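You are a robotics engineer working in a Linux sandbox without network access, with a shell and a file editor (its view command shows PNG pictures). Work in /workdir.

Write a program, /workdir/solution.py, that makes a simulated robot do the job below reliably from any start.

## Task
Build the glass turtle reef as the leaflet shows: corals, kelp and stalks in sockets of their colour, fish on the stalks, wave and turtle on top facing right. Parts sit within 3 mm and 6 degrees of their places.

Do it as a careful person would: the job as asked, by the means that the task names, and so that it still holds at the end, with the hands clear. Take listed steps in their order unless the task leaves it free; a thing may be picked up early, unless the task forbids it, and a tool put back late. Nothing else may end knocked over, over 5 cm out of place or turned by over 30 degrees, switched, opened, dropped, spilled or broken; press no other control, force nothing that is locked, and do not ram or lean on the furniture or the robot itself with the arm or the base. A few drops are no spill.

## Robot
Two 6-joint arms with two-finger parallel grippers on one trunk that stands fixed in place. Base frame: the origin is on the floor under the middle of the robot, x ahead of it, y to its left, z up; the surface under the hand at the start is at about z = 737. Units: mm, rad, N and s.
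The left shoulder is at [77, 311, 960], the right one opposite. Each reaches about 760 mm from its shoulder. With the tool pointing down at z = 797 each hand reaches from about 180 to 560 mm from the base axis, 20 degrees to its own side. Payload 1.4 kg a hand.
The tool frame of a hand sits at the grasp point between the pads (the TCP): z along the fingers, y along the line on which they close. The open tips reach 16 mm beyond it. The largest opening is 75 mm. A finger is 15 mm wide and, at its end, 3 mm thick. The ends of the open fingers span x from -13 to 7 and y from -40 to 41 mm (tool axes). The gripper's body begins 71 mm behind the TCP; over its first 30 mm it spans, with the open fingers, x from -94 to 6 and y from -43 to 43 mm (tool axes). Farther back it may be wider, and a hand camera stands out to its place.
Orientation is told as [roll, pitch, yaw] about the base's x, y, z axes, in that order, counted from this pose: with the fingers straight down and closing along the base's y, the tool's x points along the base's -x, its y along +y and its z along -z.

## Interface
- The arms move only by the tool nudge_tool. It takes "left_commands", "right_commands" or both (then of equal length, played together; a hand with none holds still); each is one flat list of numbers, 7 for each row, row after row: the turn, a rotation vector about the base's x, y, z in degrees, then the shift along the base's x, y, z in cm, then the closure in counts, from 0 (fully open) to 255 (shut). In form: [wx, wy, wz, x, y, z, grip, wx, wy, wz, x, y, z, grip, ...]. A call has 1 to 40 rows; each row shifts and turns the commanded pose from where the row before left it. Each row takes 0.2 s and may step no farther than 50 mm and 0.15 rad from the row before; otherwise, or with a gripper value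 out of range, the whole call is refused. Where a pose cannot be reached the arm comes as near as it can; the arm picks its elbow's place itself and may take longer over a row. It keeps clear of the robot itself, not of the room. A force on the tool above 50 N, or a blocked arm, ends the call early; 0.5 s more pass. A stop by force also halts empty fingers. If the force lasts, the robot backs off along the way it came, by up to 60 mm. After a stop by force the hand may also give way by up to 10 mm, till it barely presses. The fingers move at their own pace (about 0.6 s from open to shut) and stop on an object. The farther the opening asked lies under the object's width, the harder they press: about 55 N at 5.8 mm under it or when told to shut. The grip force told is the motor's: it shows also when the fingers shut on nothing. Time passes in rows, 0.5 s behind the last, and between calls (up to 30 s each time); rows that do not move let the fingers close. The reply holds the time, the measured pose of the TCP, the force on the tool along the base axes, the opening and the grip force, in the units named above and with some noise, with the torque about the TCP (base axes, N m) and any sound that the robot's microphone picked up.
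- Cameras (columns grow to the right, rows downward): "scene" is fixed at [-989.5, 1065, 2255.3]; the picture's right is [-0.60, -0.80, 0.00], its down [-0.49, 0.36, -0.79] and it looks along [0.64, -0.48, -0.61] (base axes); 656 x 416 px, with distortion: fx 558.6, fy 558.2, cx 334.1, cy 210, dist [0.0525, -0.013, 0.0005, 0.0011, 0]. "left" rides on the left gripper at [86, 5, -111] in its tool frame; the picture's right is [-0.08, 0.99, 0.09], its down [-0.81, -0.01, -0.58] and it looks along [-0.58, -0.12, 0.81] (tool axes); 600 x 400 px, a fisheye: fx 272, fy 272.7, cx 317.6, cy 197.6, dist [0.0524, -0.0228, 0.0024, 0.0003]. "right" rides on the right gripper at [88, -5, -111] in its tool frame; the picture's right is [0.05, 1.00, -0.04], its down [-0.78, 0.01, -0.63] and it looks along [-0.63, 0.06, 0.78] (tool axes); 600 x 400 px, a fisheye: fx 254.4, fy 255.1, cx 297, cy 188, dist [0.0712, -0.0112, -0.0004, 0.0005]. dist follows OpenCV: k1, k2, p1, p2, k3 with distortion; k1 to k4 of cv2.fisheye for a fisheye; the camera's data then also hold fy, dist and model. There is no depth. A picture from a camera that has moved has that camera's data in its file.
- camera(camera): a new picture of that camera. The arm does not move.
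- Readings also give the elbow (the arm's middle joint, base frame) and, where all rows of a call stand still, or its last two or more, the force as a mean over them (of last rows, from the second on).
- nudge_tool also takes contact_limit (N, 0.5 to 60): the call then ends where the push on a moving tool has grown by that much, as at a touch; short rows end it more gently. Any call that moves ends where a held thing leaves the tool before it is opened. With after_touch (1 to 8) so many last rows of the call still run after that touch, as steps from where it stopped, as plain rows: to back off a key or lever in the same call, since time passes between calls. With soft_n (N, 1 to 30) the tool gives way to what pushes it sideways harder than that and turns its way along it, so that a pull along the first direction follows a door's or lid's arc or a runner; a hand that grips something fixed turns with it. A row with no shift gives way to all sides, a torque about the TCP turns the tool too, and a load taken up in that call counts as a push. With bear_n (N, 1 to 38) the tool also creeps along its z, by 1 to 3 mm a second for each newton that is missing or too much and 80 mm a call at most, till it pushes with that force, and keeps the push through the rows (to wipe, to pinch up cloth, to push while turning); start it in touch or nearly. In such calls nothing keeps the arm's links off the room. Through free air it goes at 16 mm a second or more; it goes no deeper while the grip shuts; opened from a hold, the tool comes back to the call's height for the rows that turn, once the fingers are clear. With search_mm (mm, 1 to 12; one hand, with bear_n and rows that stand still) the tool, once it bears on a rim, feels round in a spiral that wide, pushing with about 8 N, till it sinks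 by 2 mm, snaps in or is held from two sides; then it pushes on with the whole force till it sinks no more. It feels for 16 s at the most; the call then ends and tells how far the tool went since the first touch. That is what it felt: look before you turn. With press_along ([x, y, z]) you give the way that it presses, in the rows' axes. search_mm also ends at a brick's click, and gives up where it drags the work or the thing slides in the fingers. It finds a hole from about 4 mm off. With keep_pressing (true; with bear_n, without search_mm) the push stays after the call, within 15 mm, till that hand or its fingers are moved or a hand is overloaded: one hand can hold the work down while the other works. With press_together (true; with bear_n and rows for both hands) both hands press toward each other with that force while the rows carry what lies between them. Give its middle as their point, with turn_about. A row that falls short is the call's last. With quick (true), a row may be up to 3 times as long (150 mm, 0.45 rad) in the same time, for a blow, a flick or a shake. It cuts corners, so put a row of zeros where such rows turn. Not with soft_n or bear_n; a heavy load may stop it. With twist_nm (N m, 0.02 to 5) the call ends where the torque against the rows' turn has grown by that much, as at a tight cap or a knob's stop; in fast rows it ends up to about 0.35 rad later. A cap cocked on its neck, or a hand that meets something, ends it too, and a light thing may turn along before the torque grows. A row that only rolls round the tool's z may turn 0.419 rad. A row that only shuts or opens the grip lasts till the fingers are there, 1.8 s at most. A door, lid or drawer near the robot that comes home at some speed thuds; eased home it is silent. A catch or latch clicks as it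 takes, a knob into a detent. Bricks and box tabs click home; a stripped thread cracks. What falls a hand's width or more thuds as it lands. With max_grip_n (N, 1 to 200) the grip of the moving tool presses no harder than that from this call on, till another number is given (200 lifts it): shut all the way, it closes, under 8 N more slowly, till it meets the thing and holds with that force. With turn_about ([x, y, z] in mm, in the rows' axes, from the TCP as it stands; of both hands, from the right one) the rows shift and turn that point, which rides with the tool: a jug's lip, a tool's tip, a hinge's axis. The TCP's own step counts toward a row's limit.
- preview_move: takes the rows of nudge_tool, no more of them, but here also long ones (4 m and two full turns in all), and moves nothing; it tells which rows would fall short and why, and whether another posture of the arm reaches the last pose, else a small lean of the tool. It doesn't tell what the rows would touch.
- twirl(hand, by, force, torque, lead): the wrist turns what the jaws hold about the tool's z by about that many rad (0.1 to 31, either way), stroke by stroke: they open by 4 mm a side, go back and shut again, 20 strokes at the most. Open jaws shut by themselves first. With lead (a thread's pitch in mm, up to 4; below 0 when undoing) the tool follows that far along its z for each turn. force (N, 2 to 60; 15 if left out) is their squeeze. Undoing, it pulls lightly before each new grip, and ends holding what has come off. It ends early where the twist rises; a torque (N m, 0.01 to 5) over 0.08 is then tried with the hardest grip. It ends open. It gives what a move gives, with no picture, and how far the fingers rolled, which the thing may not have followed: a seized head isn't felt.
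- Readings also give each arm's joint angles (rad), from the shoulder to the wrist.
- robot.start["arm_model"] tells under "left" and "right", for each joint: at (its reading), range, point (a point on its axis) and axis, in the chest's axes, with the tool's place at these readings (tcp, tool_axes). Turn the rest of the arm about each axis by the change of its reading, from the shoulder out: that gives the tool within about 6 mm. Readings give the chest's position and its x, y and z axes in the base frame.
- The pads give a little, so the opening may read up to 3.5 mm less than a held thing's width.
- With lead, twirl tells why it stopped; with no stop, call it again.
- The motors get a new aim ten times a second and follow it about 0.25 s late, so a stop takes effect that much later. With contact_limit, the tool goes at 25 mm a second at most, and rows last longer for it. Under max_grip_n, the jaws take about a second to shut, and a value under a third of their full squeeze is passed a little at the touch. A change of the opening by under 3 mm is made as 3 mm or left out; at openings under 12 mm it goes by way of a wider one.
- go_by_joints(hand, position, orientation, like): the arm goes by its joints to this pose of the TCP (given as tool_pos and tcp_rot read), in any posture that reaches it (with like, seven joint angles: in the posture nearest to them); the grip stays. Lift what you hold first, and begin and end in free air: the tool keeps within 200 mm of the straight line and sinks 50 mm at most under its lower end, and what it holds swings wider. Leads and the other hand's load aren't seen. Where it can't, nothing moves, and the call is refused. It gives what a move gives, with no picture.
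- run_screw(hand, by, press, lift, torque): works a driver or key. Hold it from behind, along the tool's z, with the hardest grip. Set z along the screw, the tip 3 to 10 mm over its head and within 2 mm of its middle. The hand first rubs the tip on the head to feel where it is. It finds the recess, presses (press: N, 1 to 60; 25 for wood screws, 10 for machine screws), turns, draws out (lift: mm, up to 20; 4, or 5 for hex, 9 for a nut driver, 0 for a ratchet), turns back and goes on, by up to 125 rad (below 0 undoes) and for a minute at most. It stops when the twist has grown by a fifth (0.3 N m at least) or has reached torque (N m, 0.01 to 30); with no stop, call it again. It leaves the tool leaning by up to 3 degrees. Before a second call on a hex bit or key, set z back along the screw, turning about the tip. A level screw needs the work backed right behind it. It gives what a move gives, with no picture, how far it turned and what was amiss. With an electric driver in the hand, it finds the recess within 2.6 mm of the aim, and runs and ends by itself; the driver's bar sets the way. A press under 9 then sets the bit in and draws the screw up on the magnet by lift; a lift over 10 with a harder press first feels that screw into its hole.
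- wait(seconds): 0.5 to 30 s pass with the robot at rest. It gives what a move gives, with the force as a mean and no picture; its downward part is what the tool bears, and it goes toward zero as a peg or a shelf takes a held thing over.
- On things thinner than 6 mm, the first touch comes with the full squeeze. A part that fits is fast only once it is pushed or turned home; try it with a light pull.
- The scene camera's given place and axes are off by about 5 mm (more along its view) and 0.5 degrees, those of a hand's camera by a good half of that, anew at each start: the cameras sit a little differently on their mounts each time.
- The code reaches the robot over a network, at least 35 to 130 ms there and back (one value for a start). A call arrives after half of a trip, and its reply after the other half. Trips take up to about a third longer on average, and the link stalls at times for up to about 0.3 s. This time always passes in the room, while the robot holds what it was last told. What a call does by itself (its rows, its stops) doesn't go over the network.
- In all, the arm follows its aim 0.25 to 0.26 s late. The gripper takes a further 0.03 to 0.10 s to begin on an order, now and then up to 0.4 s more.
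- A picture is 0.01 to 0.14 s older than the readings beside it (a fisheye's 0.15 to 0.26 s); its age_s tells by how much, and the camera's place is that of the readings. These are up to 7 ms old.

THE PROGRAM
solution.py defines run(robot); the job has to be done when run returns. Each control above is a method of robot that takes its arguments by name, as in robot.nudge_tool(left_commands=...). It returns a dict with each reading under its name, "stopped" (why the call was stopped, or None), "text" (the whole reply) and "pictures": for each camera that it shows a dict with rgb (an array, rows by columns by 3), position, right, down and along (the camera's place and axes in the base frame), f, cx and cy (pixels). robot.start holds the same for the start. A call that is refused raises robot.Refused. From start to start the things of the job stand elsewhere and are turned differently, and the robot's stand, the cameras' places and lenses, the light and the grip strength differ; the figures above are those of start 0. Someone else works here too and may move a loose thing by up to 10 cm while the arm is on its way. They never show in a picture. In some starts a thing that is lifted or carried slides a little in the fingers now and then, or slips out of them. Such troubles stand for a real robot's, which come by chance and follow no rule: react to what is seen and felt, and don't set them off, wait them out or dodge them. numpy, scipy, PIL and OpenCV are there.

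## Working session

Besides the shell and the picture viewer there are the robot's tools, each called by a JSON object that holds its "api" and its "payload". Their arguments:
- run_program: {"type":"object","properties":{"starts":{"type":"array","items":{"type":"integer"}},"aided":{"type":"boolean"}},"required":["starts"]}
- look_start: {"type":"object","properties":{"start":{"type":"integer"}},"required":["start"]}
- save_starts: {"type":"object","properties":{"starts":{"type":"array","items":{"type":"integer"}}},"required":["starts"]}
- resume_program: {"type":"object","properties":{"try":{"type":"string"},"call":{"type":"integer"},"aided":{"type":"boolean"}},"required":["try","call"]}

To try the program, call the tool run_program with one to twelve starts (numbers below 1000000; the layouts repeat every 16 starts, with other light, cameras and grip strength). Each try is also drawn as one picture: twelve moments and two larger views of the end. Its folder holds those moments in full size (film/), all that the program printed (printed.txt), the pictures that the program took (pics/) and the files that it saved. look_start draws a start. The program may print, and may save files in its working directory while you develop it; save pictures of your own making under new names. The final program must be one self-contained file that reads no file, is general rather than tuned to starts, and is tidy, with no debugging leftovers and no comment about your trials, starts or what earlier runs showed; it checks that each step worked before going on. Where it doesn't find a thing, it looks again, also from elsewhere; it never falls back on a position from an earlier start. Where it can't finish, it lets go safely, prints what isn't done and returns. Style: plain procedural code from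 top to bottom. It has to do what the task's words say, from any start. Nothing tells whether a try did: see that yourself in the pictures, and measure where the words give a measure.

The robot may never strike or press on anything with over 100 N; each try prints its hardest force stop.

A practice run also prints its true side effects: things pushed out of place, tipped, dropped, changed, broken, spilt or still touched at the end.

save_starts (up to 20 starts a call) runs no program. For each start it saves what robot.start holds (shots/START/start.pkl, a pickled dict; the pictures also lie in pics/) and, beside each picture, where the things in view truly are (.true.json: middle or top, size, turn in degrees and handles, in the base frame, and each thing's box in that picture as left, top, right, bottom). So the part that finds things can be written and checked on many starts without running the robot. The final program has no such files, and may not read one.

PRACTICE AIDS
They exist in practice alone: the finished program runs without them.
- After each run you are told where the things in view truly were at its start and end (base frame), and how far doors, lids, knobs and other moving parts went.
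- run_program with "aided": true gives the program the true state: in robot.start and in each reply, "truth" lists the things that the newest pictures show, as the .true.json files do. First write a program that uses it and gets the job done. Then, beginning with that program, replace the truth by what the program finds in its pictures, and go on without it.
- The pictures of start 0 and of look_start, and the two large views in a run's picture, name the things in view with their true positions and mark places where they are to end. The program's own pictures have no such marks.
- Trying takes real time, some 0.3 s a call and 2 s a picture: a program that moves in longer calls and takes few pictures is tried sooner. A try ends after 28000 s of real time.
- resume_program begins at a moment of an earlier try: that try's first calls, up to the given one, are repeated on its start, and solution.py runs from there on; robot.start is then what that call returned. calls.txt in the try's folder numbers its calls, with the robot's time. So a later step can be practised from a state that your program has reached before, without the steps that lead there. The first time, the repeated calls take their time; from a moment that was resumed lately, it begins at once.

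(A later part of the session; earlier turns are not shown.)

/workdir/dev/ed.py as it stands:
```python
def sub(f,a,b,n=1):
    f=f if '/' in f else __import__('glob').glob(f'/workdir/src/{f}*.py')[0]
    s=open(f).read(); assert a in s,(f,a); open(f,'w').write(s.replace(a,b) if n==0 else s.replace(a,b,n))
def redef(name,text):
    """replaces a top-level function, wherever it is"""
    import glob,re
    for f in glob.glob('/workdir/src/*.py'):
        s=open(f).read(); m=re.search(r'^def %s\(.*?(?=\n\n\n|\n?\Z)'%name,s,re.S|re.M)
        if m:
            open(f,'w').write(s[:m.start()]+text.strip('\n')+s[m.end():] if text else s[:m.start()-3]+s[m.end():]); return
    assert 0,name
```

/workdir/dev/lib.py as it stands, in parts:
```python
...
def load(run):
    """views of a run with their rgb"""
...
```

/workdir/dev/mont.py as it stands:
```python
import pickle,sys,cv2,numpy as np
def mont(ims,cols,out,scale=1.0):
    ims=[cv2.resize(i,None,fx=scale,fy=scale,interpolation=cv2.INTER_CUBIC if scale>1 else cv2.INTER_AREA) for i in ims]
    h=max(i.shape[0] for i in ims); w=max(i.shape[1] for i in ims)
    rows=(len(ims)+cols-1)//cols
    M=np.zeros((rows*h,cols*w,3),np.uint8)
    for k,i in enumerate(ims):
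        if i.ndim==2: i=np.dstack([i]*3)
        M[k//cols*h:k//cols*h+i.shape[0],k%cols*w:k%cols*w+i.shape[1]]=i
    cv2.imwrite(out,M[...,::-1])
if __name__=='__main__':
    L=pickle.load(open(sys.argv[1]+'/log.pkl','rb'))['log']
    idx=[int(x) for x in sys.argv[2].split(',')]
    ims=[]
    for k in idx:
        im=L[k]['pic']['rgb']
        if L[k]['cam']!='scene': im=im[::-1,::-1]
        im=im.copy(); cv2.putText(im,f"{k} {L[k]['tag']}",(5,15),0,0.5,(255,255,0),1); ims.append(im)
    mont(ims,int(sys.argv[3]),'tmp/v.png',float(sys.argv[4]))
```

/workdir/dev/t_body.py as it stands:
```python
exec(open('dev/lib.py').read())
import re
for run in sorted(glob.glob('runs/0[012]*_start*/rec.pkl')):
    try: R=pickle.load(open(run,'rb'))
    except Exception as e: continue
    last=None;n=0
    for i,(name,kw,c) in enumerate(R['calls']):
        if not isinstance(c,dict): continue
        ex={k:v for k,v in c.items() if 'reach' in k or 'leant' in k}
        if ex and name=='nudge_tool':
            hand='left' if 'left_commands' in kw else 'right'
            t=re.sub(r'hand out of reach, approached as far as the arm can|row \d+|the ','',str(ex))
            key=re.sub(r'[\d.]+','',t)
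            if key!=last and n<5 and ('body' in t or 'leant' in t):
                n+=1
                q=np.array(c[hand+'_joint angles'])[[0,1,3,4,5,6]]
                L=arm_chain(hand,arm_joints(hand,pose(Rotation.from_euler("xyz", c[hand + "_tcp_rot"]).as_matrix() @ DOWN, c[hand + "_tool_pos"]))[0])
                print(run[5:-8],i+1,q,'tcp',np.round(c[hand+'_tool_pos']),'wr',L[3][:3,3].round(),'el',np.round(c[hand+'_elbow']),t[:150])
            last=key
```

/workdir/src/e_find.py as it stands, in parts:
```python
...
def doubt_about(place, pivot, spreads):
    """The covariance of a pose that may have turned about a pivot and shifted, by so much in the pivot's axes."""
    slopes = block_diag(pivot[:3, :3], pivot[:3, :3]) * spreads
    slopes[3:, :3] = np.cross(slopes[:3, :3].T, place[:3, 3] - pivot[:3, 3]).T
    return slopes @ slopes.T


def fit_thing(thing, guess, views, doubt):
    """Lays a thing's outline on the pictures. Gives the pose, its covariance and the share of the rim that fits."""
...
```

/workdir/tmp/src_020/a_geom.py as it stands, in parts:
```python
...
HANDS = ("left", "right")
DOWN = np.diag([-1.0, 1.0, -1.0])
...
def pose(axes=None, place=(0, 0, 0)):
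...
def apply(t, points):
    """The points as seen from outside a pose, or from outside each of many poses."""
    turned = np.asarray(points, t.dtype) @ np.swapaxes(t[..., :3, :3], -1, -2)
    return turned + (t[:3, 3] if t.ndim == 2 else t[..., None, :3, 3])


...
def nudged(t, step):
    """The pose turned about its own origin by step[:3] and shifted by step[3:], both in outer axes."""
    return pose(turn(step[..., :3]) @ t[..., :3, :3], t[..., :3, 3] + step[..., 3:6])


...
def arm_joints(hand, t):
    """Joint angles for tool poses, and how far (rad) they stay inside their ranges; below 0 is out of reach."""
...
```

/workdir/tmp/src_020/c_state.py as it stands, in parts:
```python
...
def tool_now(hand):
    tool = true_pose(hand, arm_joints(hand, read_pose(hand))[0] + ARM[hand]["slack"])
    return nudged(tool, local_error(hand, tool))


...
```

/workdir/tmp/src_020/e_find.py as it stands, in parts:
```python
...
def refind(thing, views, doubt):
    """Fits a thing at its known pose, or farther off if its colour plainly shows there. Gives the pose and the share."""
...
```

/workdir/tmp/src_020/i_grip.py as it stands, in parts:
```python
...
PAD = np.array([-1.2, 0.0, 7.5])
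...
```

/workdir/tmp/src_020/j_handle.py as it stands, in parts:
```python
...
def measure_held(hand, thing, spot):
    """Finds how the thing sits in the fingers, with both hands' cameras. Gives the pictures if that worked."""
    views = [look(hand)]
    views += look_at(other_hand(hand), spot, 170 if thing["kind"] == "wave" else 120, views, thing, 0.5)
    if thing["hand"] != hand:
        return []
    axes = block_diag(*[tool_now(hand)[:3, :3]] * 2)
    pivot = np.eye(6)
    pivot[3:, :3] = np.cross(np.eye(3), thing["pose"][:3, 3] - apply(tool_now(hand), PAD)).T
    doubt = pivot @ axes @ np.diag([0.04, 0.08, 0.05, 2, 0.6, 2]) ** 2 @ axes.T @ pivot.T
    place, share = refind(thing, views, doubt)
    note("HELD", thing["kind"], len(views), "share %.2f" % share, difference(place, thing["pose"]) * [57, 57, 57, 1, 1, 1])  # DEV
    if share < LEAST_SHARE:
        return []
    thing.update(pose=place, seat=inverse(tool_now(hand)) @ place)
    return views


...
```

```bash
cd /workdir && cat dev/build.py; cat dev/harness.py 2>/dev/null; dev/st runs/020*; grep -h -o "would meet[^.;]*" runs/020*/notes.txt | sort | uniq -c
```

```text
import sys,glob,os
os.chdir('/workdir')
def source(final=False,extra=()):
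    s=''.join(open(f).read() for f in sorted(glob.glob('src/*.py')))
    if final: return ''.join(l for l in s.splitlines(True) if not l.rstrip().endswith('# DEV'))
    return s+''.join('\n\n'+open(f).read() for f in extra)+open('dev/harness.py').read()
if __name__=='__main__':
    final=sys.argv[1:2]==['final']
    s=source(final,[] if final else sys.argv[1:]); compile(s,'solution.py','exec'); open('solution.py','w').write(s); print(len(s.splitlines()),'lines')


# ---- development harness (never in the final file)
import pickle as _pickle, time as _time, traceback as _tb, os as _os
np.set_printoptions(precision=2, suppress=True, linewidth=250, legacy="1.25")
_REC = dict(calls=[], views=[], t0=_time.time(), base=0)
def note(*a):
    print("[%d]" % (len(_REC["calls"]) + _REC["base"]), *a, file=_REC.get("out"))
def keep_view(v):
    _REC["views"].append(dict({k: x for k, x in v.items() if not (isinstance(x, np.ndarray) and x.size > 1000) and k != "masks"}, n=len(_REC["calls"]), call=len(_REC["calls"]) + _REC["base"], seat=camera_seat(v["hand"]), board=board_from_base(), things=[dict(t) for t in JOB["things"]]))
def checkpoint():
    if "out" not in _REC: return
    _os.makedirs("ck", exist_ok=True)
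    _pickle.dump(({k: v for k, v in JOB.items() if k not in ("robot", "reading")}, {h: {k: v for k, v in a.items() if k not in ("lens", "rays")} for h, a in ARM.items()}, {k: v for k, v in JOB["reading"].items() if k != "pictures"}), open("ck/%d.pkl" % (len(_REC["calls"]) + _REC["base"]), "wb"))
def resume(robot, run, call):
    class S: start = _pickle.load(open("/workdir/runs/%s/rec.pkl" % run, "rb"))["start"]
    begin(S); job, arm, reading = _pickle.load(open("/workdir/runs/%s/ck/%d.pkl" % (run, call), "rb"))
    JOB.update(job, robot=robot, reading=reading); _REC.update(base=call, start=S.start, parent=_pickle.load(open("/workdir/runs/%s/rec.pkl" % run, "rb")).get("parent") or run)
    for h in HANDS: ARM[h].update(arm[h])
def extra_text(r):
    skip = ("left_", "right_", "chest", "time_s", "stopped", "text", "truth", "pictures", "left joints allow", "right joints allow", "stops so far")
    return {k: v for k, v in r.items() if not k.startswith(skip)} or ""
class _Rec:
    def __init__(s, robot): s.r = robot; s.start = robot.start; s.Refused = robot.Refused
    def __getattr__(s, name):
        def call(**kw):
            if _time.time() - _REC["t0"] > globals().get("_LIMIT", 1e9): raise TimeoutError()
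            t = _time.time()
            try: r = getattr(s.r, name)(**kw)
            except s.Refused as e:
                _REC["calls"].append((name, kw, str(e))); note("REFUSED", e); raise
            c = dict(r, real=_time.time() - t); c["pictures"] = {k: {a: b for a, b in p.items() if a != "rgb"} for k, p in r["pictures"].items()}
            _REC["calls"].append((name, kw, c))
            return r
        return call
_run = run
def run(robot):
    _REC["out"] = open("notes.txt", "w", buffering=1)
    try: _run(_Rec(robot))
    except TimeoutError: note("CUT by my own time limit")
    except Exception:
        note(_tb.format_exc()); raise
    finally:
        note("real %.0f s cpu %.0f s" % (_time.time() - _REC["t0"], _time.process_time()))
        _pickle.dump(dict(start=_REC.get("start", robot.start), parent=_REC.get("parent"), calls=_REC["calls"], views=_REC["views"], fit=JOB.get("fit"), things=JOB.get("things")), open("rec.pkl", "wb"))
020_start48 0anem@0:SSSTH1 1anem@51:TrrrH1 . 3brai@116:TH1TH1TrH1 4stag@210:TrH1THH1 . . 7spon@339:TH2 . . . . . 13kelp@541:THH1 . 15fish@609:TH1TH2TH 16fish@713:TH4H3 . 18wave@845:(r)x7STHccHccHHHccXXhrXXhrXXh(X)x4h(X)x4hXXrXXhXXXrXhXXXh(X)x4hXXXrrrXXhXXXrrXXhXXXhXXXhXXrXXh(X)x5h(X)x4hXXrXhXXrXXh(X)x6h(X)x4hXrrXhXXXhXXrXh=FAIL 18wave@1023:XXXhXXrXXhXXH(r)x54=FAIL 18wave@1038:(r)x60=FAIL rX real 3796 s cpu 847 s
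020_start49 0anem@0:SSSTH1 1anem@50:TrH1 . 3brai@105:TrH1 . . 6stag@193:TrH1 . . . . 11stal@345:TH2 . . . 15fish@482:TXXH1 16fish@519:TrrH1TH 17fish@579:TH1X 18wave@615:STHTH3ccSccStHHH1THHH5(h)x13=FAIL 18wave@961:(h)x6Hr(h)x6HHrHrhHHrHrhhHrhh(Hr)x4h=FAIL 18wave@1115:hHrHcchHccHrHrHrHTHrHrHrXXXHXXXH(X)x5Hr(X)x5HrXXXH(X)x4Hr(X)x4Hr(X)x4HrXXXH(X)x4H(X)x5Hr(X)x4HrXXXHr(X)x4HrXXHrXXHr(X)x4Hr(X)x4Hr=FAIL XrX CUT by my own time limit XrX real 5003 s cpu 577 s
020_start50 0anem@0:SSTH1 . 2brai@79:TXH1 3brai@108:TrH5XH5rrH5(X)x8H4 4stag@343:T(X)x8H1 5stag@378:(X)x5T(X)x8H1 6stag@420:XT(X)x8h(X)x8H1 7spon@463:(X)x10T(X)x8H1 8spon@508:(X)x23Tr(X)x7H1 9spon@566:(X)x30=FAIL 9spon@597:(X)x30=FAIL 9spon@627:(X)x30=FAIL X real 1624 s cpu 114 s
020_start52 0anem@0:SSTrH1 . . . . 5stag@175:THH1TH1TH1 6stag@272:TrH1 . . . . . . 13kelp@510:TrH1 . 15fish@569:TH2TH . . 18wave@727:STHrHTH1ThH5hhH5hhHrhHccHT(Hr)x5H(Hr)x7=FAIL 18wave@1012:HrHrrHHrHThhH5(h)x8Hr(h)x4HccHrHrhhHrHrHh=FAIL hHrHrHrHrhHrHccHrhhHrHTHrHrHrHrHrHr CUT by my own time limit hHrHrHrHrhHrHccHrhhHrHTHrHrHrHrHrHr real 5008 s cpu 502 s
020_start54 0anem@0:SSTH1 . 2brai@86:THH1TH1 3brai@154:TH2 4stag@193:TrH1 . 6stag@252:TH2 . . . 10stal@371:TXrXH1 . . . . 15fish@547:TrH1TH 16fish@611:rrTH2 . 18wave@698:(X)x4ST(Hr)x4HHccHrHrHccHccHrHrHrHHrHccHrHHrHrHrHTHrHrHrrHrHrrr=FAIL 18wave@867:(r)x6HrHHccHrHHHrHrHrHHrHHHrHrHTHTH1 . 18wave@1029:ccSccS(I)x29=FAIL  real 3595 s cpu 476 s
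020_start55 0anem@0:SSTH1 1anem@49:TH1TH1TrrHH1 2brai@155:THIXTH1 3brai@212:(c)x4rccSTH1 4stag@326:TrrH1 . . . 8spon@448:TH4 . 10stal@534:cTH1 11stal@567:TrH1 . . 14kelp@661:TrrrH1 15fish@696:TrH1 16fish@733:TH3 . 18wave@830:(r)x16c(r)x8cXsSSTHTHHXDSSTXDSrrsTHr(h)x8HhHccHhhhHh(r)x4h=FAIL 18wave@1055:XrDSsTH1 19turt@1105:TrH1 16fish@1135:(r)x16ccSTH 17fish@1209:TH 18wave@1242:ccS(I)x29=FAIL  real 3871 s cpu 506 s
020_start59 0anem@0:(X)x4SSTH1 . . 3brai@126:TrHH2TH1 4stag@205:TrH1TH2 . . 7spon@334:TH2 . . . 11stal@472:ThH1 . 13kelp@547:TrrH1 . 15fish@608:TrH4H1TH4H4H1TH1 . 17fish@832:TH2 18wave@878:STHrHrHrHXXHrHTH5HHtH5H5HHrHHrHHrHT(h)x6HccHrhH=FAIL 18wave@1217:hhHtHr(h)x11HccHrHrhHhHtXhHhhhHrhh=FAIL 18wave@1385:(h)x9HHrHrH(h)x9HrhHhhhHh=FAIL  real 4763 s cpu 539 s
020_start61 0anem@0:(X)x4SSTH1 . 2brai@104:TH3 . . . . 7spon@280:TH3THHIXSTH1 . 9spon@418:I(r)x8IIrrIISISIIIrISIIIrr(IS)x5IISIrISISIIIS(I)x4S=FAIL 9spon@609:ISIr(IS)x4(I)x5(SI)x7rSIrrrSISISIISIISISIIISIS=FAIL 9spon@805:IrI(X)x8SIrrSIS(I)x4SIISISIIr(SI)x5ISISI(r)x4SIrISISIISIIISI=FAIL  real 3404 s cpu 761 s
      8 would meet the other arm
     21 would meet the robot's body
```

```bash
cd /workdir && export OMP_NUM_THREADS=1 && python3 - <<'E'
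exec(open('dev/ed.py').read())
sub('j_h','''    axes = block_diag(*[tool_now(hand)[:3, :3]] * 2)
    pivot = np.eye(6)
    pivot[3:, :3] = np.cross(np.eye(3), thing["pose"][:3, 3] - apply(tool_now(hand), PAD)).T
    doubt = pivot @ axes @ np.diag([0.04, 0.08, 0.05, 2, 0.6, 2]) ** 2 @ axes.T @ pivot.T
    place, share = refind(thing, views, doubt)
''','''    doubt = doubt_about(thing["pose"], tool_now(hand) @ pose(None, PAD), [0.06, 0.08, 0.05, 2, 0.6, 2])
    place, _, share = fit_thing(thing, thing["pose"], views, doubt)
''')
E
python3 dev/t_body.py | cut -c1-260
```

```text
010_start27 1 [-0.   -0.9   2.86  0.48  1.57 -0.27] tcp [246. 312. 876.] wr [ 123.  300. 1087.] el [-126.  300. 1125.] {'left ': " (: arm would meet robot's body; short by 32.0 mm and 0.0 rad)"}
010_start27 2 [ 0.01 -0.89  2.86  0.5   1.59 -0.26] tcp [ 241. -313.  873.] wr [ 124. -299. 1087.] el [-126. -301. 1126.] {'right ': " (: arm would meet robot's body; short by 31.0 mm and 0.0 rad)"}
010_start27 6 [-0.   -0.9   2.86  0.48  1.57 -0.27] tcp [246. 312. 876.] wr [ 123.  300. 1087.] el [-126.  300. 1125.] {'left ': " (: arm would meet robot's body; short by 21.0 mm and 0.087 rad)"}
010_start27 20 [ 0.01 -0.89  2.85  0.5   1.59 -0.26] tcp [ 241. -313.  874.] wr [ 123. -300. 1087.] el [-126. -301. 1125.] {'right ': " (: arm would meet robot's body; short by 24.0 mm and 0.052 rad)"}
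010_start29 1 [ 0.   -0.9   2.86  0.5   1.57 -0.27] tcp [242. 311. 875.] wr [ 123.  300. 1088.] el [-127.  300. 1124.] {'left ': " (: arm would meet robot's body; short by 33.0 mm and 0.0 rad)"}
010_start29 2 [ 0.   -0.9   2.86  0.5   1.59 -0.28] tcp [ 242. -315.  874.] wr [ 123. -300. 1087.] el [-127. -301. 1124.] {'right ': " (: arm would meet robot's body; short by 33.0 mm and 0.0 rad)"}
010_start29 6 [ 0.   -0.9   2.86  0.5   1.57 -0.27] tcp [242. 311. 875.] wr [ 123.  300. 1088.] el [-127.  300. 1124.] {'left ': " (: arm would meet robot's body; short by 20.0 mm and 0.087 rad)"}
010_start29 20 [ 0.   -0.9   2.86  0.5   1.59 -0.28] tcp [ 242. -315.  874.] wr [ 123. -300. 1087.] el [-127. -301. 1124.] {'right ': " (: arm would meet robot's body; short by 24.0 mm and 0.07 rad)"}
011_start27 1 [-0.   -0.9   2.86  0.48  1.57 -0.27] tcp [246. 312. 876.] wr [ 123.  300. 1087.] el [-126.  300. 1125.] {'left ': " (: arm would meet robot's body; short by 24.0 mm and 0.035 rad)"}
011_start27 2 [ 0.01 -0.89  2.86  0.5   1.59 -0.26] tcp [ 240. -313.  871.] wr [ 123. -300. 1086.] el [-125. -301. 1126.] {'right ': " (: arm would meet robot's body; short by 21.0 mm and 0.035 rad)"}
011_start29 1 [ 0.   -0.9   2.86  0.5   1.57 -0.27] tcp [241. 311. 874.] wr [ 123.  300. 1087.] el [-127.  300. 1124.] {'left ': " (: arm would meet robot's body; short by 23.0 mm and 0.035 rad)"}
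011_start29 2 [ 0.   -0.9   2.86  0.5   1.59 -0.28] tcp [ 242. -315.  874.] wr [ 123. -300. 1087.] el [-127. -301. 1124.] {'right ': " (: arm would meet robot's body; short by 23.0 mm and 0.035 rad)"}
011_start29 6 [ 0.   -0.9   2.85  0.5   1.57 -0.27] tcp [242. 311. 875.] wr [ 123.  300. 1088.] el [-127.  300. 1124.] {'left ': " (: arm would meet robot's body; short by 21.0 mm and 0.052 rad)"}
013_start29 1 [ 0.   -0.9   2.85  0.5   1.57 -0.27] tcp [242. 311. 874.] wr [ 123.  300. 1088.] el [-126.  300. 1125.] {'left ': " (: arm would meet robot's body; short by 35.0 mm and 0.0 rad)"}
013_start29 10 [ 0.   -0.9   2.86  0.5   1.59 -0.28] tcp [ 242. -315.  874.] wr [ 123. -300. 1087.] el [-127. -301. 1124.] {'right ': " (: arm would meet robot's body; short by 34.0 mm and 0.0 rad)"}
020_start48 896 [ 1.71 -0.33  1.93  0.53  2.56 -1.69] tcp [ 182.  -14. 1198.] wr [  35.  119. 1262.] el [  69.  364. 1210.] {'left ': " (: arm would meet robot's body; short by 6.0 mm and 0.017 rad)", 'left forearm leant on something, up to 42 N': ''}
020_start48 897 [ 1.33  0.59  1.5   0.69  2.5  -0.87] tcp [312. -87. 962.] wr [ 157.  -99. 1110.] el [ 100.  137. 1179.] {'left forearm leant on something, up to 44 N': ''}
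020_start48 907 [ 0.22 -0.81  1.62  0.72  2.17 -0.53] tcp [ 246.  374. 1323.] wr [  26.  307. 1354.] el [-107.  337. 1142.] {'left wrist leant on something, up to 7 N': ''}
020_start49 1191 [ 1.63  0.14  1.52  1.27  2.27 -1.42] tcp [ 180.   43. 1089.] wr [  41.    5. 1260.] el [  57. -244. 1222.] {'right ': " (: arm would meet robot's body; short by 17.0 mm and 0.052 rad)", 'right forearm leant on something, up to 40 N': ''}
020_start49 1192 [ 0.54 -0.09  2.19  0.16  0.72 -0.95] tcp [337.  15. 997.] wr [ 264.  177. 1151.] el [  57.  302. 1223.] {'right forearm leant on something, up to 34 N': ''}
020_start49 1196 [ 1.64  0.21  2.08  0.09  2.82 -1.57] tcp [ 206.   70. 1041.] wr [  39.   -1. 1103.] el [  55. -225. 1218.] {'right ': " (: arm would meet robot's body; short by 25.0 mm and 0.035 rad)", 'right forearm leant on something, up to 32 N': ''}
020_start49 1197 [ 0.52  0.17  1.59  0.69  0.82 -0.41] tcp [ 374.    5. 1048.] wr [ 335.  143. 1233.] el [ 116.  268. 1220.] {'right forearm leant on something, up to 23 N': ''}
020_start49 1208 [ 1.63  0.16  1.47  1.24  2.67 -0.71] tcp [ 201.   21. 1138.] wr [  41.    9. 1267.] el [  56. -239. 1221.] {'right ': " (: arm would meet robot's body; short by 14.0 mm and 0.052 rad)", 'right forearm leant on something, up to 36 N': ''}
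020_start50 91 [ 1.38 -0.65  2.39  0.39  0.67 -0.84] tcp [   2.   15. 1055.] wr [  81.  189. 1188.] el [  34.  437. 1171.] {'left ': " (: arm would meet robot's body; short by 4.0 mm and 0.017 rad)"}
020_start50 167 [ 1.63 -0.37  2.48  0.04  1.62 -0.88] tcp [ 82.  52. 979.] wr [  50. -135. 1132.] el [  64. -375. 1206.] {'right ': " (: arm would meet robot's body; short by 19.0 mm and 0.052 rad)"}
020_start50 292 [-1.   -1.05  1.5   1.25  1.24 -0.41] tcp [ 132. -343. 1267.] wr [ -23. -170. 1338.] el [ -53. -124. 1092.] {'right ': " (: arm would meet robot's body; short by 22.0 mm and 0.087 rad)"}
020_start54 701 [ 1.92 -0.44  2.    0.97  2.7  -0.05] tcp [ 136.  -63. 1119.] wr [   9. -157. 1261.] el [  91. -388. 1199.] {'right ': " (: arm would meet robot's body; short by 5.0 mm and 0.017 rad)", 'right forearm leant on something, up to 19 N': ''}
020_start54 704 [0.31 0.43 1.86 1.25 1.39 0.7 ] tcp [ 264. -174.  884.] wr [ 397. -192. 1085.] el [ 183. -260. 1200.] {'right forearm leant on something, up to 13 N': ''}
020_start55 843 [ 1.29  0.54  2.14 -0.52  2.08  0.  ] tcp [ 272. -135.  838.] wr [149.  -6. 995.] el [ 103.  152. 1187.] {'left ': " (: arm would meet robot's body; short by 3.0 mm and 0.087 rad)"}
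020_start59 1 [-0.   -0.9   2.86  0.48  1.57 -0.27] tcp [246. 312. 876.] wr [ 123.  300. 1087.] el [-126.  300. 1125.] {'left ': " (: arm would meet robot's body; short by 35.0 mm and 0.0 rad)"}
020_start59 10 [ 0.01 -0.89  2.86  0.5   1.59 -0.26] tcp [ 241. -313.  873.] wr [ 123. -300. 1087.] el [-126. -301. 1126.] {'right ': " (: arm would meet robot's body; short by 32.0 mm and 0.0 rad)"}
020_start61 1 [ 0.01 -0.89  2.85  0.5   1.57 -0.26] tcp [242. 311. 874.] wr [ 124.  300. 1088.] el [-126.  301. 1125.] {'left ': " (: arm would meet robot's body; short by 33.0 mm and 0.0 rad)"}
020_start61 10 [ 0.   -0.9   2.86  0.5   1.59 -0.28] tcp [ 241. -315.  874.] wr [ 123. -300. 1087.] el [-127. -301. 1124.] {'right ': " (: arm would meet robot's body; short by 35.0 mm and 0.0 rad)"}
```

View /workdir/start0/pics/000_scene.png

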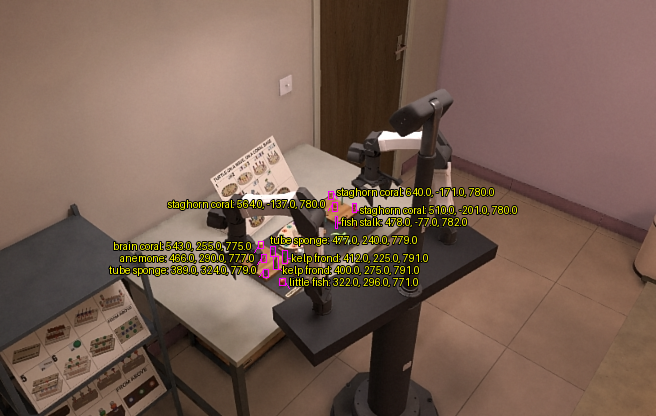

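```bash
cd /workdir && f(){ awk -F'[][]' -v a=$2 -v b=$3 '$2>=a && $2<=b' runs/$1/notes.txt | sed -E 's/ +/ /g; s/\[ /[/g; s/ \]/]/g; s/array//g' | cut -c1-170; }; f 020_start52 795 822; echo; f 020_start59 950 966
```

```text
[795] move right 12 at [-1.9 -4.44 156.05] lag [0.58 -0.01 3.34] 1.5 F [-0.5, 0.4, -0.8] gap 20.6 33.0 
[796] look right 0/0 [-0. 0. -0. 0.01 -0.02 -0.] NOT LOCATED
[796] route left 0 2.0 20 [5 5]
[797] move left 23 at [34.22 90.58 106.28] lag [0.18 -1.64 4.46] 0.7 F [0.3, 0.2, 0.6] gap 30.0 0.1 
[798] look left 63/98 [0.04 -0.04 -0.07 0.06 -1.64 0.32] 
[798] HELD wave 2 share 0.27 [-3.61 -2.75 4.32 0.97 -6.04 1.36]
[799] move right 4 at [1.98 -3.87 149.65] lag [0.59 -0.25 3.19] 1.7 F [-0.6, -1.2, -1.2] gap 20.6 33.3 
[800] move right 1 at [3.74 -1.74 147.62] lag [-0.42 -0.45 3.68] 1.7 F [-1.1, -3.2, -1.1] gap 20.6 32.6 
[801] move right 3 at [3.6 -1.92 147.15] lag [-0.52 -0.05 0.68] 1.4 F [-0.4, 1.3, 1.0] gap 20.6 33.4 
[802] move right 9 at [4.89 -0.79 147.65] lag [-2.02 -0.85 0.18] 0.6 F [-0.2, 0.5, 0.9] gap 20.4 32.6 
[803] move right 9 at [4.63 -1.25 147.96] lag [-1.02 -1.05 -0.12] 0.2 F [1.0, 3.0, 1.2] gap 20.4 32.6 
[803] TAP wave 0 [0.12 -0.23 1.17] [2.3 2.79 1.61] [1.0, 3.0, 1.2]
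[804] move right 6 at [3.65 -2.62 149.29] lag [-1.12 1.15 4.98] 1.7 F [-1.3, -1.2, -0.6] gap 20.4 31.5 
[805] move right 1 at [3.86 -3.25 148.93] lag [-1.45 1.8 4.04] 1.7 F [0.8, 0.9, -1.4] gap 20.4 32.7 
[806] move right 1 at [3.79 -3.37 147.71] lag [-0.67 1.99 4.27] 1.8 F [-1.6, -0.9, -0.3] gap 20.4 32.4 
[807] move right 1 at [4.69 -1.42 147.97] lag [-1.04 0.94 3.97] 1.6 F [-1.0, -3.3, -1.4] gap 20.4 32.5 
[808] move right 1 at [4.54 -1.57 148.11] lag [-1.68 0.26 3.86] 1.6 F [-1.3, -3.3, 0.2] gap 20.4 32.2 
[809] move right 1 at [3.85 -2.39 148.44] lag [-1.64 0.58 3.4] 1.1 F [0.7, 4.0, -0.6] gap 20.4 31.8 
[810] move right 1 at [3.75 -2.3 148.03] lag [-1.9 -0. 3.29] 1.1 F [1.4, 2.2, -0.3] gap 20.4 32.7 
[811] move right 1 at [3.05 -2.68 148.34] lag [-1.64 0.1 2.89] 1.1 F [0.7, 1.1, 0.1] gap 20.4 31.9 
[812] move right 3 at [2.56 -1.98 147.52] lag [-1.04 -0.5 0.19] 1.2 F [-0.1, -1.0, 0.4] gap 20.4 32.3 
[813] move right 9 at [2.63 -1.9 147.81] lag [-1.54 -0.3 -0.01] 0.3 F [1.3, 2.4, -0.3] gap 20.4 31.8 
[814] move right 9 at [3. -1.92 147.89] lag [-1.44 -0.5 -0.11] 0.2 F [2.0, 2.0, -0.1] gap 20.4 32.6 
[814] TAP wave 1 [-0.53 -0.11 1.92] [0.77 2.39 1.55] [2.0, 2.0, -0.1]
[815] move right 6 at [2.43 -2.55 150.02] lag [-1.84 0.8 4.19] 1.5 F [-0.5, -0.7, -1.8] gap 20.4 31.7 
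[816] move right 1 at [3.18 -1.91 149.12] lag [-1.78 1.48 3.58] 1.5 F [-1.4, -3.1, -0.9] gap 20.4 32.4 
[817] move right 1 at [3.8 -1.16 148.59] lag [-1.18 1.02 2.89] 1.4 F [-2.6, -2.8, -0.8] gap 20.4 31.8 
[818] move right 3 at [3.78 -1.27 147.49] lag [-1.08 1.22 0.49] 1.2 F [0.1, -0.3, 0.5] gap 20.4 32.0 
[819] move right 9 at [5.36 0.65 147.61] lag [-2.28 -0.98 0.39] 0.4 F [0.5, 2.0, 0.0] gap 20.4 32.1 
[820] move right 9 at [4.91 0.18 147.84] lag [-1.28 -0.98 0.19] 0.1 F [2.3, 3.0, 0.4] gap 20.4 32.5 
[820] TAP wave 2 [-0.26 1.04 2.15] [2.57 4.43 1.49] [2.3, 3.0, 0.4]
[821] move right 6 at [3.64 -1.33 149.78] lag [-0.78 0.92 4.69] 1.7 F [1.7, 1.3, -1.5] gap 20.4 32.1 
[822] move right 1 at [4.3 -0.86 148.99] lag [-0.87 0.21 3.97] 1.7 F [-0.1, 0.9, -1.5] gap 20.4 32.2 

[950] move right 1 at [-151.87 67.88 140.92] lag [5.29 1.16 -5.23] 7.7 F [0.4, 2.0, 0.5] gap 20.4 31.6 
[951] move right 1 at [-151.77 68.35 140.29] lag [5.48 1.21 -6.14] 7.7 F [-0.3, -0.7, 0.0] gap 20.4 31.1 
[952] move right 1 at [-151.3 68.57 139.86] lag [5.08 1.09 -7.24] 7.8 F [-0.8, 0.1, -0.5] gap 20.4 30.9 
[953] move right 1 at [-151.27 68.65 138.05] lag [5.1 0.61 -6.94] 7.8 F [0.0, -0.1, -1.3] gap 20.4 31.6 
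[954] move right 3 at [-150.83 68.27 136.25] lag [4.3 1.21 -8.84] 7.8 F [-1.8, -0.7, 3.1] gap 20.4 30.6 
[955] move right 2 at [-150.53 68.16 136.] lag [4.6 1.11 -10.14] 7.9 F [-1.3, -0.9, 4.2] gap 20.4 31.2 
[956] move right 9 at [-149.12 69.2 136.39] lag [3.6 -0.09 -10.54] 7.6 F [-2.6, 2.0, 4.3] gap 20.4 30.3 
[957] move right 9 at [-148.6 70.27 136.24] lag [2.4 -0.69 -10.64] 7.9 F [-0.8, 0.7, 4.5] gap 20.4 30.8 
[957] TAP wave 0 [0.42 0.42 2.14] [5.72 3.02 0.6] [-0.8, 0.7, 4.5]
[958] move right 7 at [-150.86 67.29 142.24] lag [5.2 1.81 -7.94] 7.3 F [-0.4, 0.9, 0.4] gap 20.4 30.7 
[959] move right 1 at [-151.48 67.99 140.73] lag [4.62 1.81 -7.93] 7.2 F [-0.4, -0.9, -0.1] gap 20.4 30.6 
[960] move right 1 at [-152.21 68.42 138.91] lag [4.32 1.72 -7.62] 7.2 F [0.5, -1.2, 0.1] gap 20.4 30.2 
[961] move right 1 at [-152.4 68.55 137.77] lag [4.18 1.68 -7.86] 7.2 F [0.6, 0.9, 0.8] gap 20.4 30.4 
[962] move right 3 at [-152.32 69.95 136.29] lag [3.98 0.48 -10.26] 7.4 F [0.2, -0.6, -0.1] gap 20.4 30.6 
[963] move right 9 at [-151.24 70.54 136.42] lag [2.98 -0.02 -10.36] 7.8 F [-0.3, 0.8, 0.7] gap 20.4 31.0 
[964] move right 9 at [-150.55 71.73 136.82] lag [1.68 -0.82 -10.86] 8.1 F [-0.2, 1.9, 1.0] gap 20.4 31.0 
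[964] TAP wave 1 [-0.19 -0.32 1.83] [4.07 4.26 1.18] [-0.2, 1.9, 1.0]
[965] move right 6 at [-152.96 68.67 140.32] lag [4.68 1.68 -7.36] 7.5 F [0.1, 0.6, -0.2] gap 20.4 30.1 
[966] move right 1 at [-152.97 68.89 138.54] lag [4.73 2.14 -7.07] 7.4 F [0.2, -1.7, -0.2] gap 20.4 30.7 
```

```bash
cd /workdir && export OMP_NUM_THREADS=1 && grep -E " move right" runs/020_start59/notes.txt | sed -E 's/ +/ /g; s/\[ /[/g; s/ \]/]/g; s/array//g' | awk -F'[][]' '$2>=885 && $2<=945' | cut -c1-230 | head -30; python3 - <<'E'
exec(open('dev/lib.py').read())
R=pickle.load(open('runs/020_start52/rec.pkl','rb'))
def rp(c,h): return pose(Rotation.from_euler("xyz", c[h + "_tcp_rot"]).as_matrix() @ DOWN, c[h + "_tool_pos"])
cmd={h:rp(R['start'],h) for h in HANDS}
rows=[]
for i,(name,kw,c) in enumerate(R['calls']):
    if name!='nudge_tool': continue
    h='left' if 'left_commands' in kw else 'right'
    a=np.array(kw[h+'_commands']).reshape(-1,7); Q=[arm_joints(h,cmd[h])[0]]
    for r in a:
        cmd[h]=nudged(cmd[h],np.r_[np.radians(r[:3]),r[3:6]*10]); Q.append(arm_joints(h,cmd[h])[0])
    if len(a)>8 and np.linalg.norm(a[:,3:6],axis=1).max()>1.2:
        Q=np.array(Q); d=Q[-1]-Q[-6]
        rows.append(np.r_[i,h=='left',np.degrees(Q[-1]-arm_joints(h,rp(c,h))[0]),np.degrees(d),Q[-1]])
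rows=np.array(rows)
for h in (0,1):
  r=rows[rows[:,1]==h]
  for j in range(6):
    p=r[r[:,8+j]>2,2+j]; m=r[r[:,8+j]<-2,2+j]
    print(h,j,'+ %.2f±%.2f (%d)  - %.2f±%.2f (%d)'%(p.mean(),p.std(),len(p),m.mean(),m.std(),len(m)))
E
```

```text
[894] move right 24 at [-149.39 -469.24 287.92] lag [-2.14 -0.41 5.73] 0.6 F [-0.2, -0.5, -0.9] gap 42.8 0.1 
[898] move right 24 at [35.68 -77.23 324.99] lag [-0.89 -0.12 5.43] 0.7 F [-2.1, 0.3, -1.0] gap 42.8 0.0 
[900] move right 21 at [-149.24 -469.6 288.9] lag [-2.24 -0.01 4.63] 0.3 F [1.3, -1.2, 0.2] gap 30.8 0.1 
[903] move right 24 at [41.52 -82.92 313.49] lag [-0.8 1.19 4.03] 0.6 F [-0.3, -0.3, 0.6] gap 30.8 0.1 
[905] move right 21 at [-148.47 -469.43 288.53] lag [-3.04 -0.21 5.03] 0.4 F [1.0, -0.6, 2.0] gap 30.8 0.2 
[908] move right 25 at [53.27 -97. 305.16] lag [-1.89 1.09 5.49] 0.5 F [-1.9, 0.7, -1.1] gap 30.8 0.0 
[912] move right 5 at [47.28 -93.86 306.6] lag [-2.21 -0.34 7.31] 0.6 F [1.9, 0.6, 0.4] gap 30.8 0.0 
[914] move right 26 at [-18.33 -127.38 228.68] lag [-0.31 0.68 2.29] 0.6 F [-0.1, 0.5, 0.2] gap 30.8 0.0 
[916] move right 1 at [-18.63 -122.5 222.36] lag [-0.73 1.16 4.36] 0.2 F [-1.9, 1.3, 0.7] gap 30.8 0.1 
[917] move right 9 at [-21.15 -98.6 217.92] lag [-1.92 21.55 8.68] 1.1 F [1.3, -0.1, -1.1] gap 30.8 0.1 {'right hand out of reach, approached as far as the arm can': 'row 5 (row 5: joint 5, 6 at its end (1 is at the shoulder); sho
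[918] move right 10 at [-18.42 -134.62 211.44] lag [-2.33 -8.94 8.16] 8.0 F [0.6, 2.4, -1.5] gap 30.8 0.2 {'right hand out of reach, approached as far as the arm can': 'row 7 (row 7: joint 4 at its end (1 is at the shoulder); shor
[919] move right 23 at [-155.16 -466.33 301.82] lag [4.16 -2.51 -7.87] 8.6 F [0.5, -1.0, 0.1] gap 30.8 0.0 
[922] move right 26 at [-112.67 -88.86 167.01] lag [2.78 -0.75 -9.59] 7.2 F [-0.3, -0.4, 1.5] gap 30.8 0.1 
[926] move right 27 at [-83.3 38.34 350.17] lag [3.35 -0.29 -10.45] 8.1 F [0.1, 0.6, 0.2] gap 30.8 0.1 
[928] move right 23 at [-194.15 10.2 275.62] lag [2.77 -1.67 -9.05] 8.4 F [0.1, -0.4, 0.4] gap 30.8 0.0 
[930] move right 1 at [-191.97 7.61 276.69] lag [1.83 -0.68 -9.18] 7.7 F [-0.6, 2.0, 1.0] gap 30.8 0.2 
[931] move right 9 at [-158.25 32.03 263.05] lag [2.68 0.47 -8.23] 8.5 F [0.0, -0.7, -0.2] gap 30.8 0.0 
[932] move right 2 at [-155.96 33.5 260.8] lag [2.66 -0.11 -8.55] 8.5 F [-1.1, -0.9, -0.6] gap 30.8 0.2 
[933] move right 2 at [-155.49 34.34 259.59] lag [3.44 -1.41 -9.95] 8.3 F [-1.0, 0.9, 1.4] gap 31.0 0.1 
[934] move right 2 at [-156.03 34.02 256.6] lag [3.46 -1.81 -9.45] 8.3 F [-0.1, -0.2, 0.9] gap 30.8 0.1 
[935] move right 2 at [-155.66 33.87 255.29] lag [3.62 -2.34 -9.42] 8.2 F [0.0, 0.4, 1.2] gap 30.8 0.1 
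[936] move right 3 at [-154.91 33.09 255.04] lag [2.62 -1.24 -9.22] 7.9 F [-0.4, -0.5, 0.8] gap 22.0 10.0 
[937] move right 3 at [-154.78 32.84 255.06] lag [2.72 -1.24 -9.22] 7.6 F [0.5, 1.8, 0.6] gap 21.4 35.8 
[941] move right 28 at [-154.09 74.93 154.43] lag [5.83 0.63 -6.42] 8.4 F [-0.2, -2.4, -0.3] gap 20.4 31.2 
[945] move right 3 at [-158.65 75.51 147.7] lag [6.02 0.55 -4.09] 8.3 F [1.1, 2.0, -0.6] gap 20.4 31.2 
0 0 + 0.04±0.28 (55)  - -0.21±0.28 (61)
0 1 + -0.04±0.50 (82)  - -0.31±0.31 (49)
0 2 + 0.19±0.47 (46)  - -0.02±0.70 (47)
0 3 + 0.15±0.48 (53)  - -0.49±0.62 (55)
0 4 + 0.41±0.59 (45)  - -0.41±0.60 (51)
0 5 + 0.38±0.59 (63)  - -0.16±0.37 (53)
1 0 + 0.21±0.30 (46)  - -0.28±0.34 (44)
1 1 + -0.35±0.43 (66)  - -0.51±0.34 (28)
1 2 + 0.01±0.55 (40)  - -0.40±0.57 (36)
1 3 + 0.76±0.32 (36)  - -0.20±0.86 (46)
1 4 + 0.38±0.44 (31)  - -0.32±0.29 (35)
1 5 + 0.48±0.39 (43)  - -0.29±0.45 (49)
```

```bash
cd /workdir && dev/evr 020_start55 49 330 | cut -c1-140
```

```text
== 020_start55
[49] CONFIRM anemone 2 0.88 [0. 0. 0. 0. 0. 0.]
[49] PLAN 1 anemone 0.0 [66.37 266.48 4.53] ['left', 20.40]
[51] CONFIRM anemone 1 0.90 [0. 0. 0. 0. 0. 0.]
[56] TAKE anemone left gap 20.1 of 20.4 lean 0
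[58] PLAN 1 anemone 0.0 [67.06 265.85 33.05] [True, ([-48.68, 48.9 , 7.03])]
[63] HELD anemone 2 0.73 [3.36 -0.05 -0.1 0.65 3.03 1.21]
[80] TAP anemone 0 [-0.5 0.62 2.23] [-0.54 -0.49 -7.82] [1.7, -1.1, 0.2]
[85] CONFIRM anemone 2 0.69 [0. 0. 0. 0. 0. 0.]
[85] PLAN 1 anemone 0.0 [-48.68 48.9 11.6] ['right', 20.40]
[88] CONFIRM anemone 1 0.67 [0. 0. 0. 0. 0. 0.]
[94] TAKE anemone right gap 20.5 of 20.4 lean 0
[96] PLAN 1 anemone 0.0 [-48.43 48.14 40.35] [True, ([-48.68, 48.9 , 7.02])]
[100] HELD anemone 2 0.66 [0.55 1.39 -0.03 -1.08 0.77 -3.17]
[116] TAP anemone 0 [0.53 -0.51 0.82] [0.93 -1.18 -7.44] [-0.5, -0.4, 0.6]
[121] CONFIRM anemone 2 0.76 [0. 0. 0. 0. 0. 0.]
[121] PLAN 1 anemone 0.0 [-48.68 48.9 12.13] ['right', 20.40]
[124] CONFIRM anemone 1 0.74 [0. 0. 0. 0. 0. 0.]
[130] TAKE anemone right gap 20.9 of 20.4 lean 0
[132] PLAN 1 anemone 0.0 [-49.3 49.38 41.99] [True, ([-48.68, 48.9 , 7.01])]
[136] HELD anemone 2 0.73 [2.5 -2.14 -0.44 2.18 -1.17 -5.]
[136] PLAN 1 anemone 0.0 [-46.96 48.54 25.42] [True, ([-48.68, 48.9 , 7.01])]
[140] HELD anemone 2 0.77 [-1.47 -0.48 -0.5 0.74 -0.87 1.54]
[150] TAP anemone 0 [-0.41 -0.47 1.34] [-0.16 0.26 -12.08] [-0.7, 0.5, 5.0]
[155] CONFIRM anemone 2 0.83 [0. 0. 0. 0. 0. 0.]
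[155] PLAN 2 brain 0.4 [66.37 -165.92 4.53] ['right', 22.42]
[157] CONFIRM brain 1 0.90 [0. 0. 0. 0. 0. 0.]
[160] TAKE brain right gap 21.3 of 22.4 lean nan
[162] PLAN 2 brain 0.4 [66.48 -166.22 33.42] [True, ([-56.72, -17.31, 7.05])]
[168] HELD brain 2 0.45 [2.41 -4.76 -3.28 1.33 -3.24 7.84]
[168] PLAN 2 brain inf [-56.23 -19.99 39.68] None
[170] move right 7 at [-138.66 -266.83 33.77] lag [0.81 -1.08 -7.08] 0.7 F [1.3, 0.9, 1.3] gap 21.3 33.8 stopped in row 6 (right h
[181] PLAN 2 brain 0.4 [66.37 -266.48 4.53] ['right', 22.42]
[186] CONFIRM brain 1 0.90 [0. 0. 0. 0. 0. 0.]
[189] TAKE brain right gap 21.3 of 22.4 lean 0
[191] PLAN 2 brain 0.4 [66.39 -266.79 34.32] [True, ([-56.72, -17.31, 7.06])]
[196] HELD brain 2 0.62 [-0.28 1.25 -0.36 -1.76 0.74 1.93]
[207] TAP brain 0 [-0.24 -0.37 0.6] [0.34 -0.61 -13.19] [-1.9, 0.7, 9.9]
[212] CONFIRM brain 2 0.89 [0. 0. 0. 0. 0. 0.]
[212] PLAN 3 brain 0.7 [66.48 216.56 4.53] ['left', 22.42]
[214] CONFIRM brain 1 -0.13 [0. 0. 0. 0. 0. 0.]
[217] CONFIRM brain 2 -0.18 [0. 0. 0. 0. 0. 0.]
[226] PLAN 3 brain 0.5 [-66.5 -267.02 4.53] ['right', 22.42]
[228] CONFIRM brain 1 -0.05 [0. 0. 0. 0. 0. 0.]
[231] CONFIRM brain 2 -0.14 [0. 0. 0. 0. 0. 0.]
[240] PLAN 3 brain 0.7 [66.49 216.6 4.53] ['left', 22.42]
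[242] CONFIRM brain 1 -0.08 [0. 0. 0. 0. 0. 0.]
[245] CONFIRM brain 2 -0.16 [0. 0. 0. 0. 0. 0.]
[289] search brain [-137.04 -261.95 24.39] 0.94 [-136.67 -264.1 1.63] up [-0.01 0.07 1.] x [-0.4 -0.91 0.06]
[289] PLAN 3 brain 0.5 [-136.67 -264.1 1.63] ['right', 22.42]
[296] CONFIRM brain 3 0.86 [3.31 -0.26 1.02 -0. 0.73 -0.37]
[296] PLAN 3 brain 0.5 [-136.67 -263.37 1.27] ['right', 22.42]
[298] CONFIRM brain 1 0.88 [-0.24 0.06 1.09 -0.03 0.06 0.35]
[302] TAKE brain right gap 21.7 of 22.4 lean 1
[304] PLAN 3 brain 1.3 [-137.06 -264.64 31.34] [True, ([-56.85, 16.48, 7.06])]
[311] HELD brain 2 0.60 [-0.22 -0.08 0.47 0.04 0.5 -0.65]
[321] TAP brain 0 [0.03 -0.14 1.38] [0.22 -0.64 -12.82] [-2.5, -0.2, 7.8]
[326] CONFIRM brain 2 0.87 [0. 0. 0. 0. 0. 0.]
[326] PLAN 4 staghorn 0.1 [-66.37 165.92 4.53] ['right', 18.58]
[330] CONFIRM staghorn 1 0.94 [0. 0. 0. 0. 0. 0.]
```

```bash
cd /workdir && dev/evr 020_start61 280 440 | cut -c1-140; grep -E "gap [0-9.]+ [0-9.]+ [a-z]" runs/020_start{55,61,54,49}/notes.txt | sed -E 's/ +/ /g; s/at \[.*F//' | cut -c1-220 | head -20
```

```text
== 020_start61
[280] CONFIRM staghorn 2 0.86 [0. 0. 0. 0. 0. 0.]
[280] PLAN 7 sponge 0.1 [-67.54 271.16 4.6] ['left', 16.89]
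[282] CONFIRM sponge 1 0.92 [0. 0. 0. 0. 0. 0.]
[285] TAKE sponge left gap 16.8 of 16.9 lean 0
[287] PLAN 7 sponge 0.0 [-68.17 271.64 34.77] [True, ([65.2 , -33.18, 7.18])]
[292] HELD sponge 2 0.65 [-6.5 4.65 1.4 -0.27 -1.39 3.04]
[302] TAP sponge 0 [0.18 -0.14 1.15] [1.84 1.41 0.15] [1.2, -2.9, 6.8]
[310] TAP sponge 1 [-0.69 -0.73 1.84] [0.4 0.75 -0.76] [0.3, -1.9, 8.5]
[323] TAP sponge 2 [0.41 1. 1.24] [-0.2 0.57 -10.12] [1.3, -3.6, 2.4]
[328] CONFIRM sponge 2 0.70 [0. 0. 0. 0. 0. 0.]
[328] PLAN 7 sponge 0.1 [65.2 -33.18 9.94] ['left', 16.89]
[331] CONFIRM sponge 1 0.79 [0. 0. 0. 0. 0. 0.]
[335] TAKE sponge left gap 16.8 of 16.9 lean 0
[337] PLAN 7 sponge 0.0 [64.19 -33.35 39.12] [True, ([65.2 , -33.18, 7.18])]
[341] HELD sponge 2 0.56 [-6.59 6.87 -0.36 -0.65 -0.98 3.39]
[341] PLAN 7 sponge 2.7 [61.3 -31.02 31.68] [True, ([65.2 , -33.18, 7.18])]
[346] HELD sponge 2 0.27 [-1.14 3.83 1.08 -0.74 0.22 5.55]
[346] PLAN 7 sponge inf [61.45 -32.74 36.51] None
[349] move left 6 at [-133.47 13.82 34.99] lag [0.22 -2.94 -9.77] 0.4 F [-0.4, -1.5, -0.2] gap 16.4 38.2 stopped in row 6 (left ha
[359] search sponge [-142.62 -13.18 10.95] 0.73 [-128.3 5.9 10.63] up [-0.59 -0.8 -0.07] x [0.58 -0.49 0.65]
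[359] PLAN 7 sponge 0.2 [-67.54 168.84 4.6] ['left', 16.89]
[361] CONFIRM sponge 1 0.93 [0. 0. 0. 0. 0. 0.]
[365] TAKE sponge left gap 17.2 of 16.9 lean 8
[367] PLAN 7 sponge 0.0 [-66.65 167.89 34.08] [True, ([65.2 , -33.18, 7.18])]
[371] HELD sponge 2 0.80 [-0.64 -0.66 -0.42 0.33 0.49 1.31]
[383] TAP sponge 0 [0.19 -0.18 1.04] [-0.22 0.01 -12.89] [2.3, -1.9, 7.2]
[388] CONFIRM sponge 2 0.81 [0. 0. 0. 0. 0. 0.]
[388] PLAN 8 sponge 0.6 [0. -220. 4.6] ['right', 16.89]
[390] CONFIRM sponge 1 0.80 [0. 0. 0. 0. 0. 0.]
[396] TAKE sponge right gap 16.8 of 16.9 lean 30
[398] PLAN 8 sponge 0.0 [-0.72 -219.41 35.62] [True, ([29.09, 89.83, 7.19])]
[403] HELD sponge 2 0.85 [0.39 -1.96 -0.14 -0.57 -0.01 2.43]
[413] TAP sponge 0 [0.32 -0.17 2.] [-0.34 0.25 -12.4] [-2.2, -1.1, 4.7]
[418] CONFIRM sponge 2 0.74 [0. 0. 0. 0. 0. 0.]
[418] PLAN 9 sponge inf [-128.3 5.9 10.63] ['left', 16.89]
[424] CONFIRM sponge 3 0.81 [-1.8 1.3 -0.48 0.03 -0.61 -0.61]
[424] PLAN 9 sponge inf [-128.27 5.3 10.02] ['left', 16.89]
[430] CONFIRM sponge 3 0.78 [0.77 -0.42 -0.32 0.18 -0.1 -0.15]
[430] PLAN 9 sponge inf [-128.09 5.2 9.87] ['left', 16.89]
[436] CONFIRM sponge 3 0.78 [-0.71 0.11 1.42 -0.19 0.07 0.25]
[436] PLAN 9 sponge inf [-128.28 5.27 10.12] ['left', 16.89]
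runs/020_start55/notes.txt:[170] move right 7  [1.3, 0.9, 1.3] gap 21.3 33.8 stopped in row 6 (right hand): the force on the tool changed by as much as was asked; the commanded pose now lies on the row's line, as far alo
runs/020_start55/notes.txt:[907] move right 16  [1.8, 0.5, -0.3] gap 0.0 0.1 stopped in row 7 (right hand): the held thing left the tool; the commanded pose is now the measured one 
runs/020_start55/notes.txt:[933] move right 9  [-1.2, -0.2, 0.0] gap 0.8 0.1 stopped in row 9 (right hand): the held thing left the tool; the commanded pose is now the measured one 
runs/020_start55/notes.txt:[1056] move left 40  [0.4, -0.2, -0.2] gap 55.9 0.0 stopped in row 10 (right hand): the held thing left the tool; the commanded pose is now the measured one {'heard': 'thud'}
runs/020_start61/notes.txt:[349] move left 6  [-0.4, -1.5, -0.2] gap 16.4 38.2 stopped in row 6 (left hand): the force on the tool changed by as much as was asked; the commanded pose now lies on the row's line, as far al
runs/020_start49/notes.txt:[1212] move right 32  [1.2, 0.8, 2.0] gap 31.0 0.2 stopped in row 3 (right hand): the arm was blocked (forearm on the robot's body); the commanded pose is now the measured one {'the right forea
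runs/020_start49/notes.txt:[1293] move right 40  [1.5, -0.9, 0.2] gap 30.1 0.1 stopped in row 7 (right hand): the arm was blocked (forearm on the robot's body); the commanded pose is now the measured one {'the right fore
```

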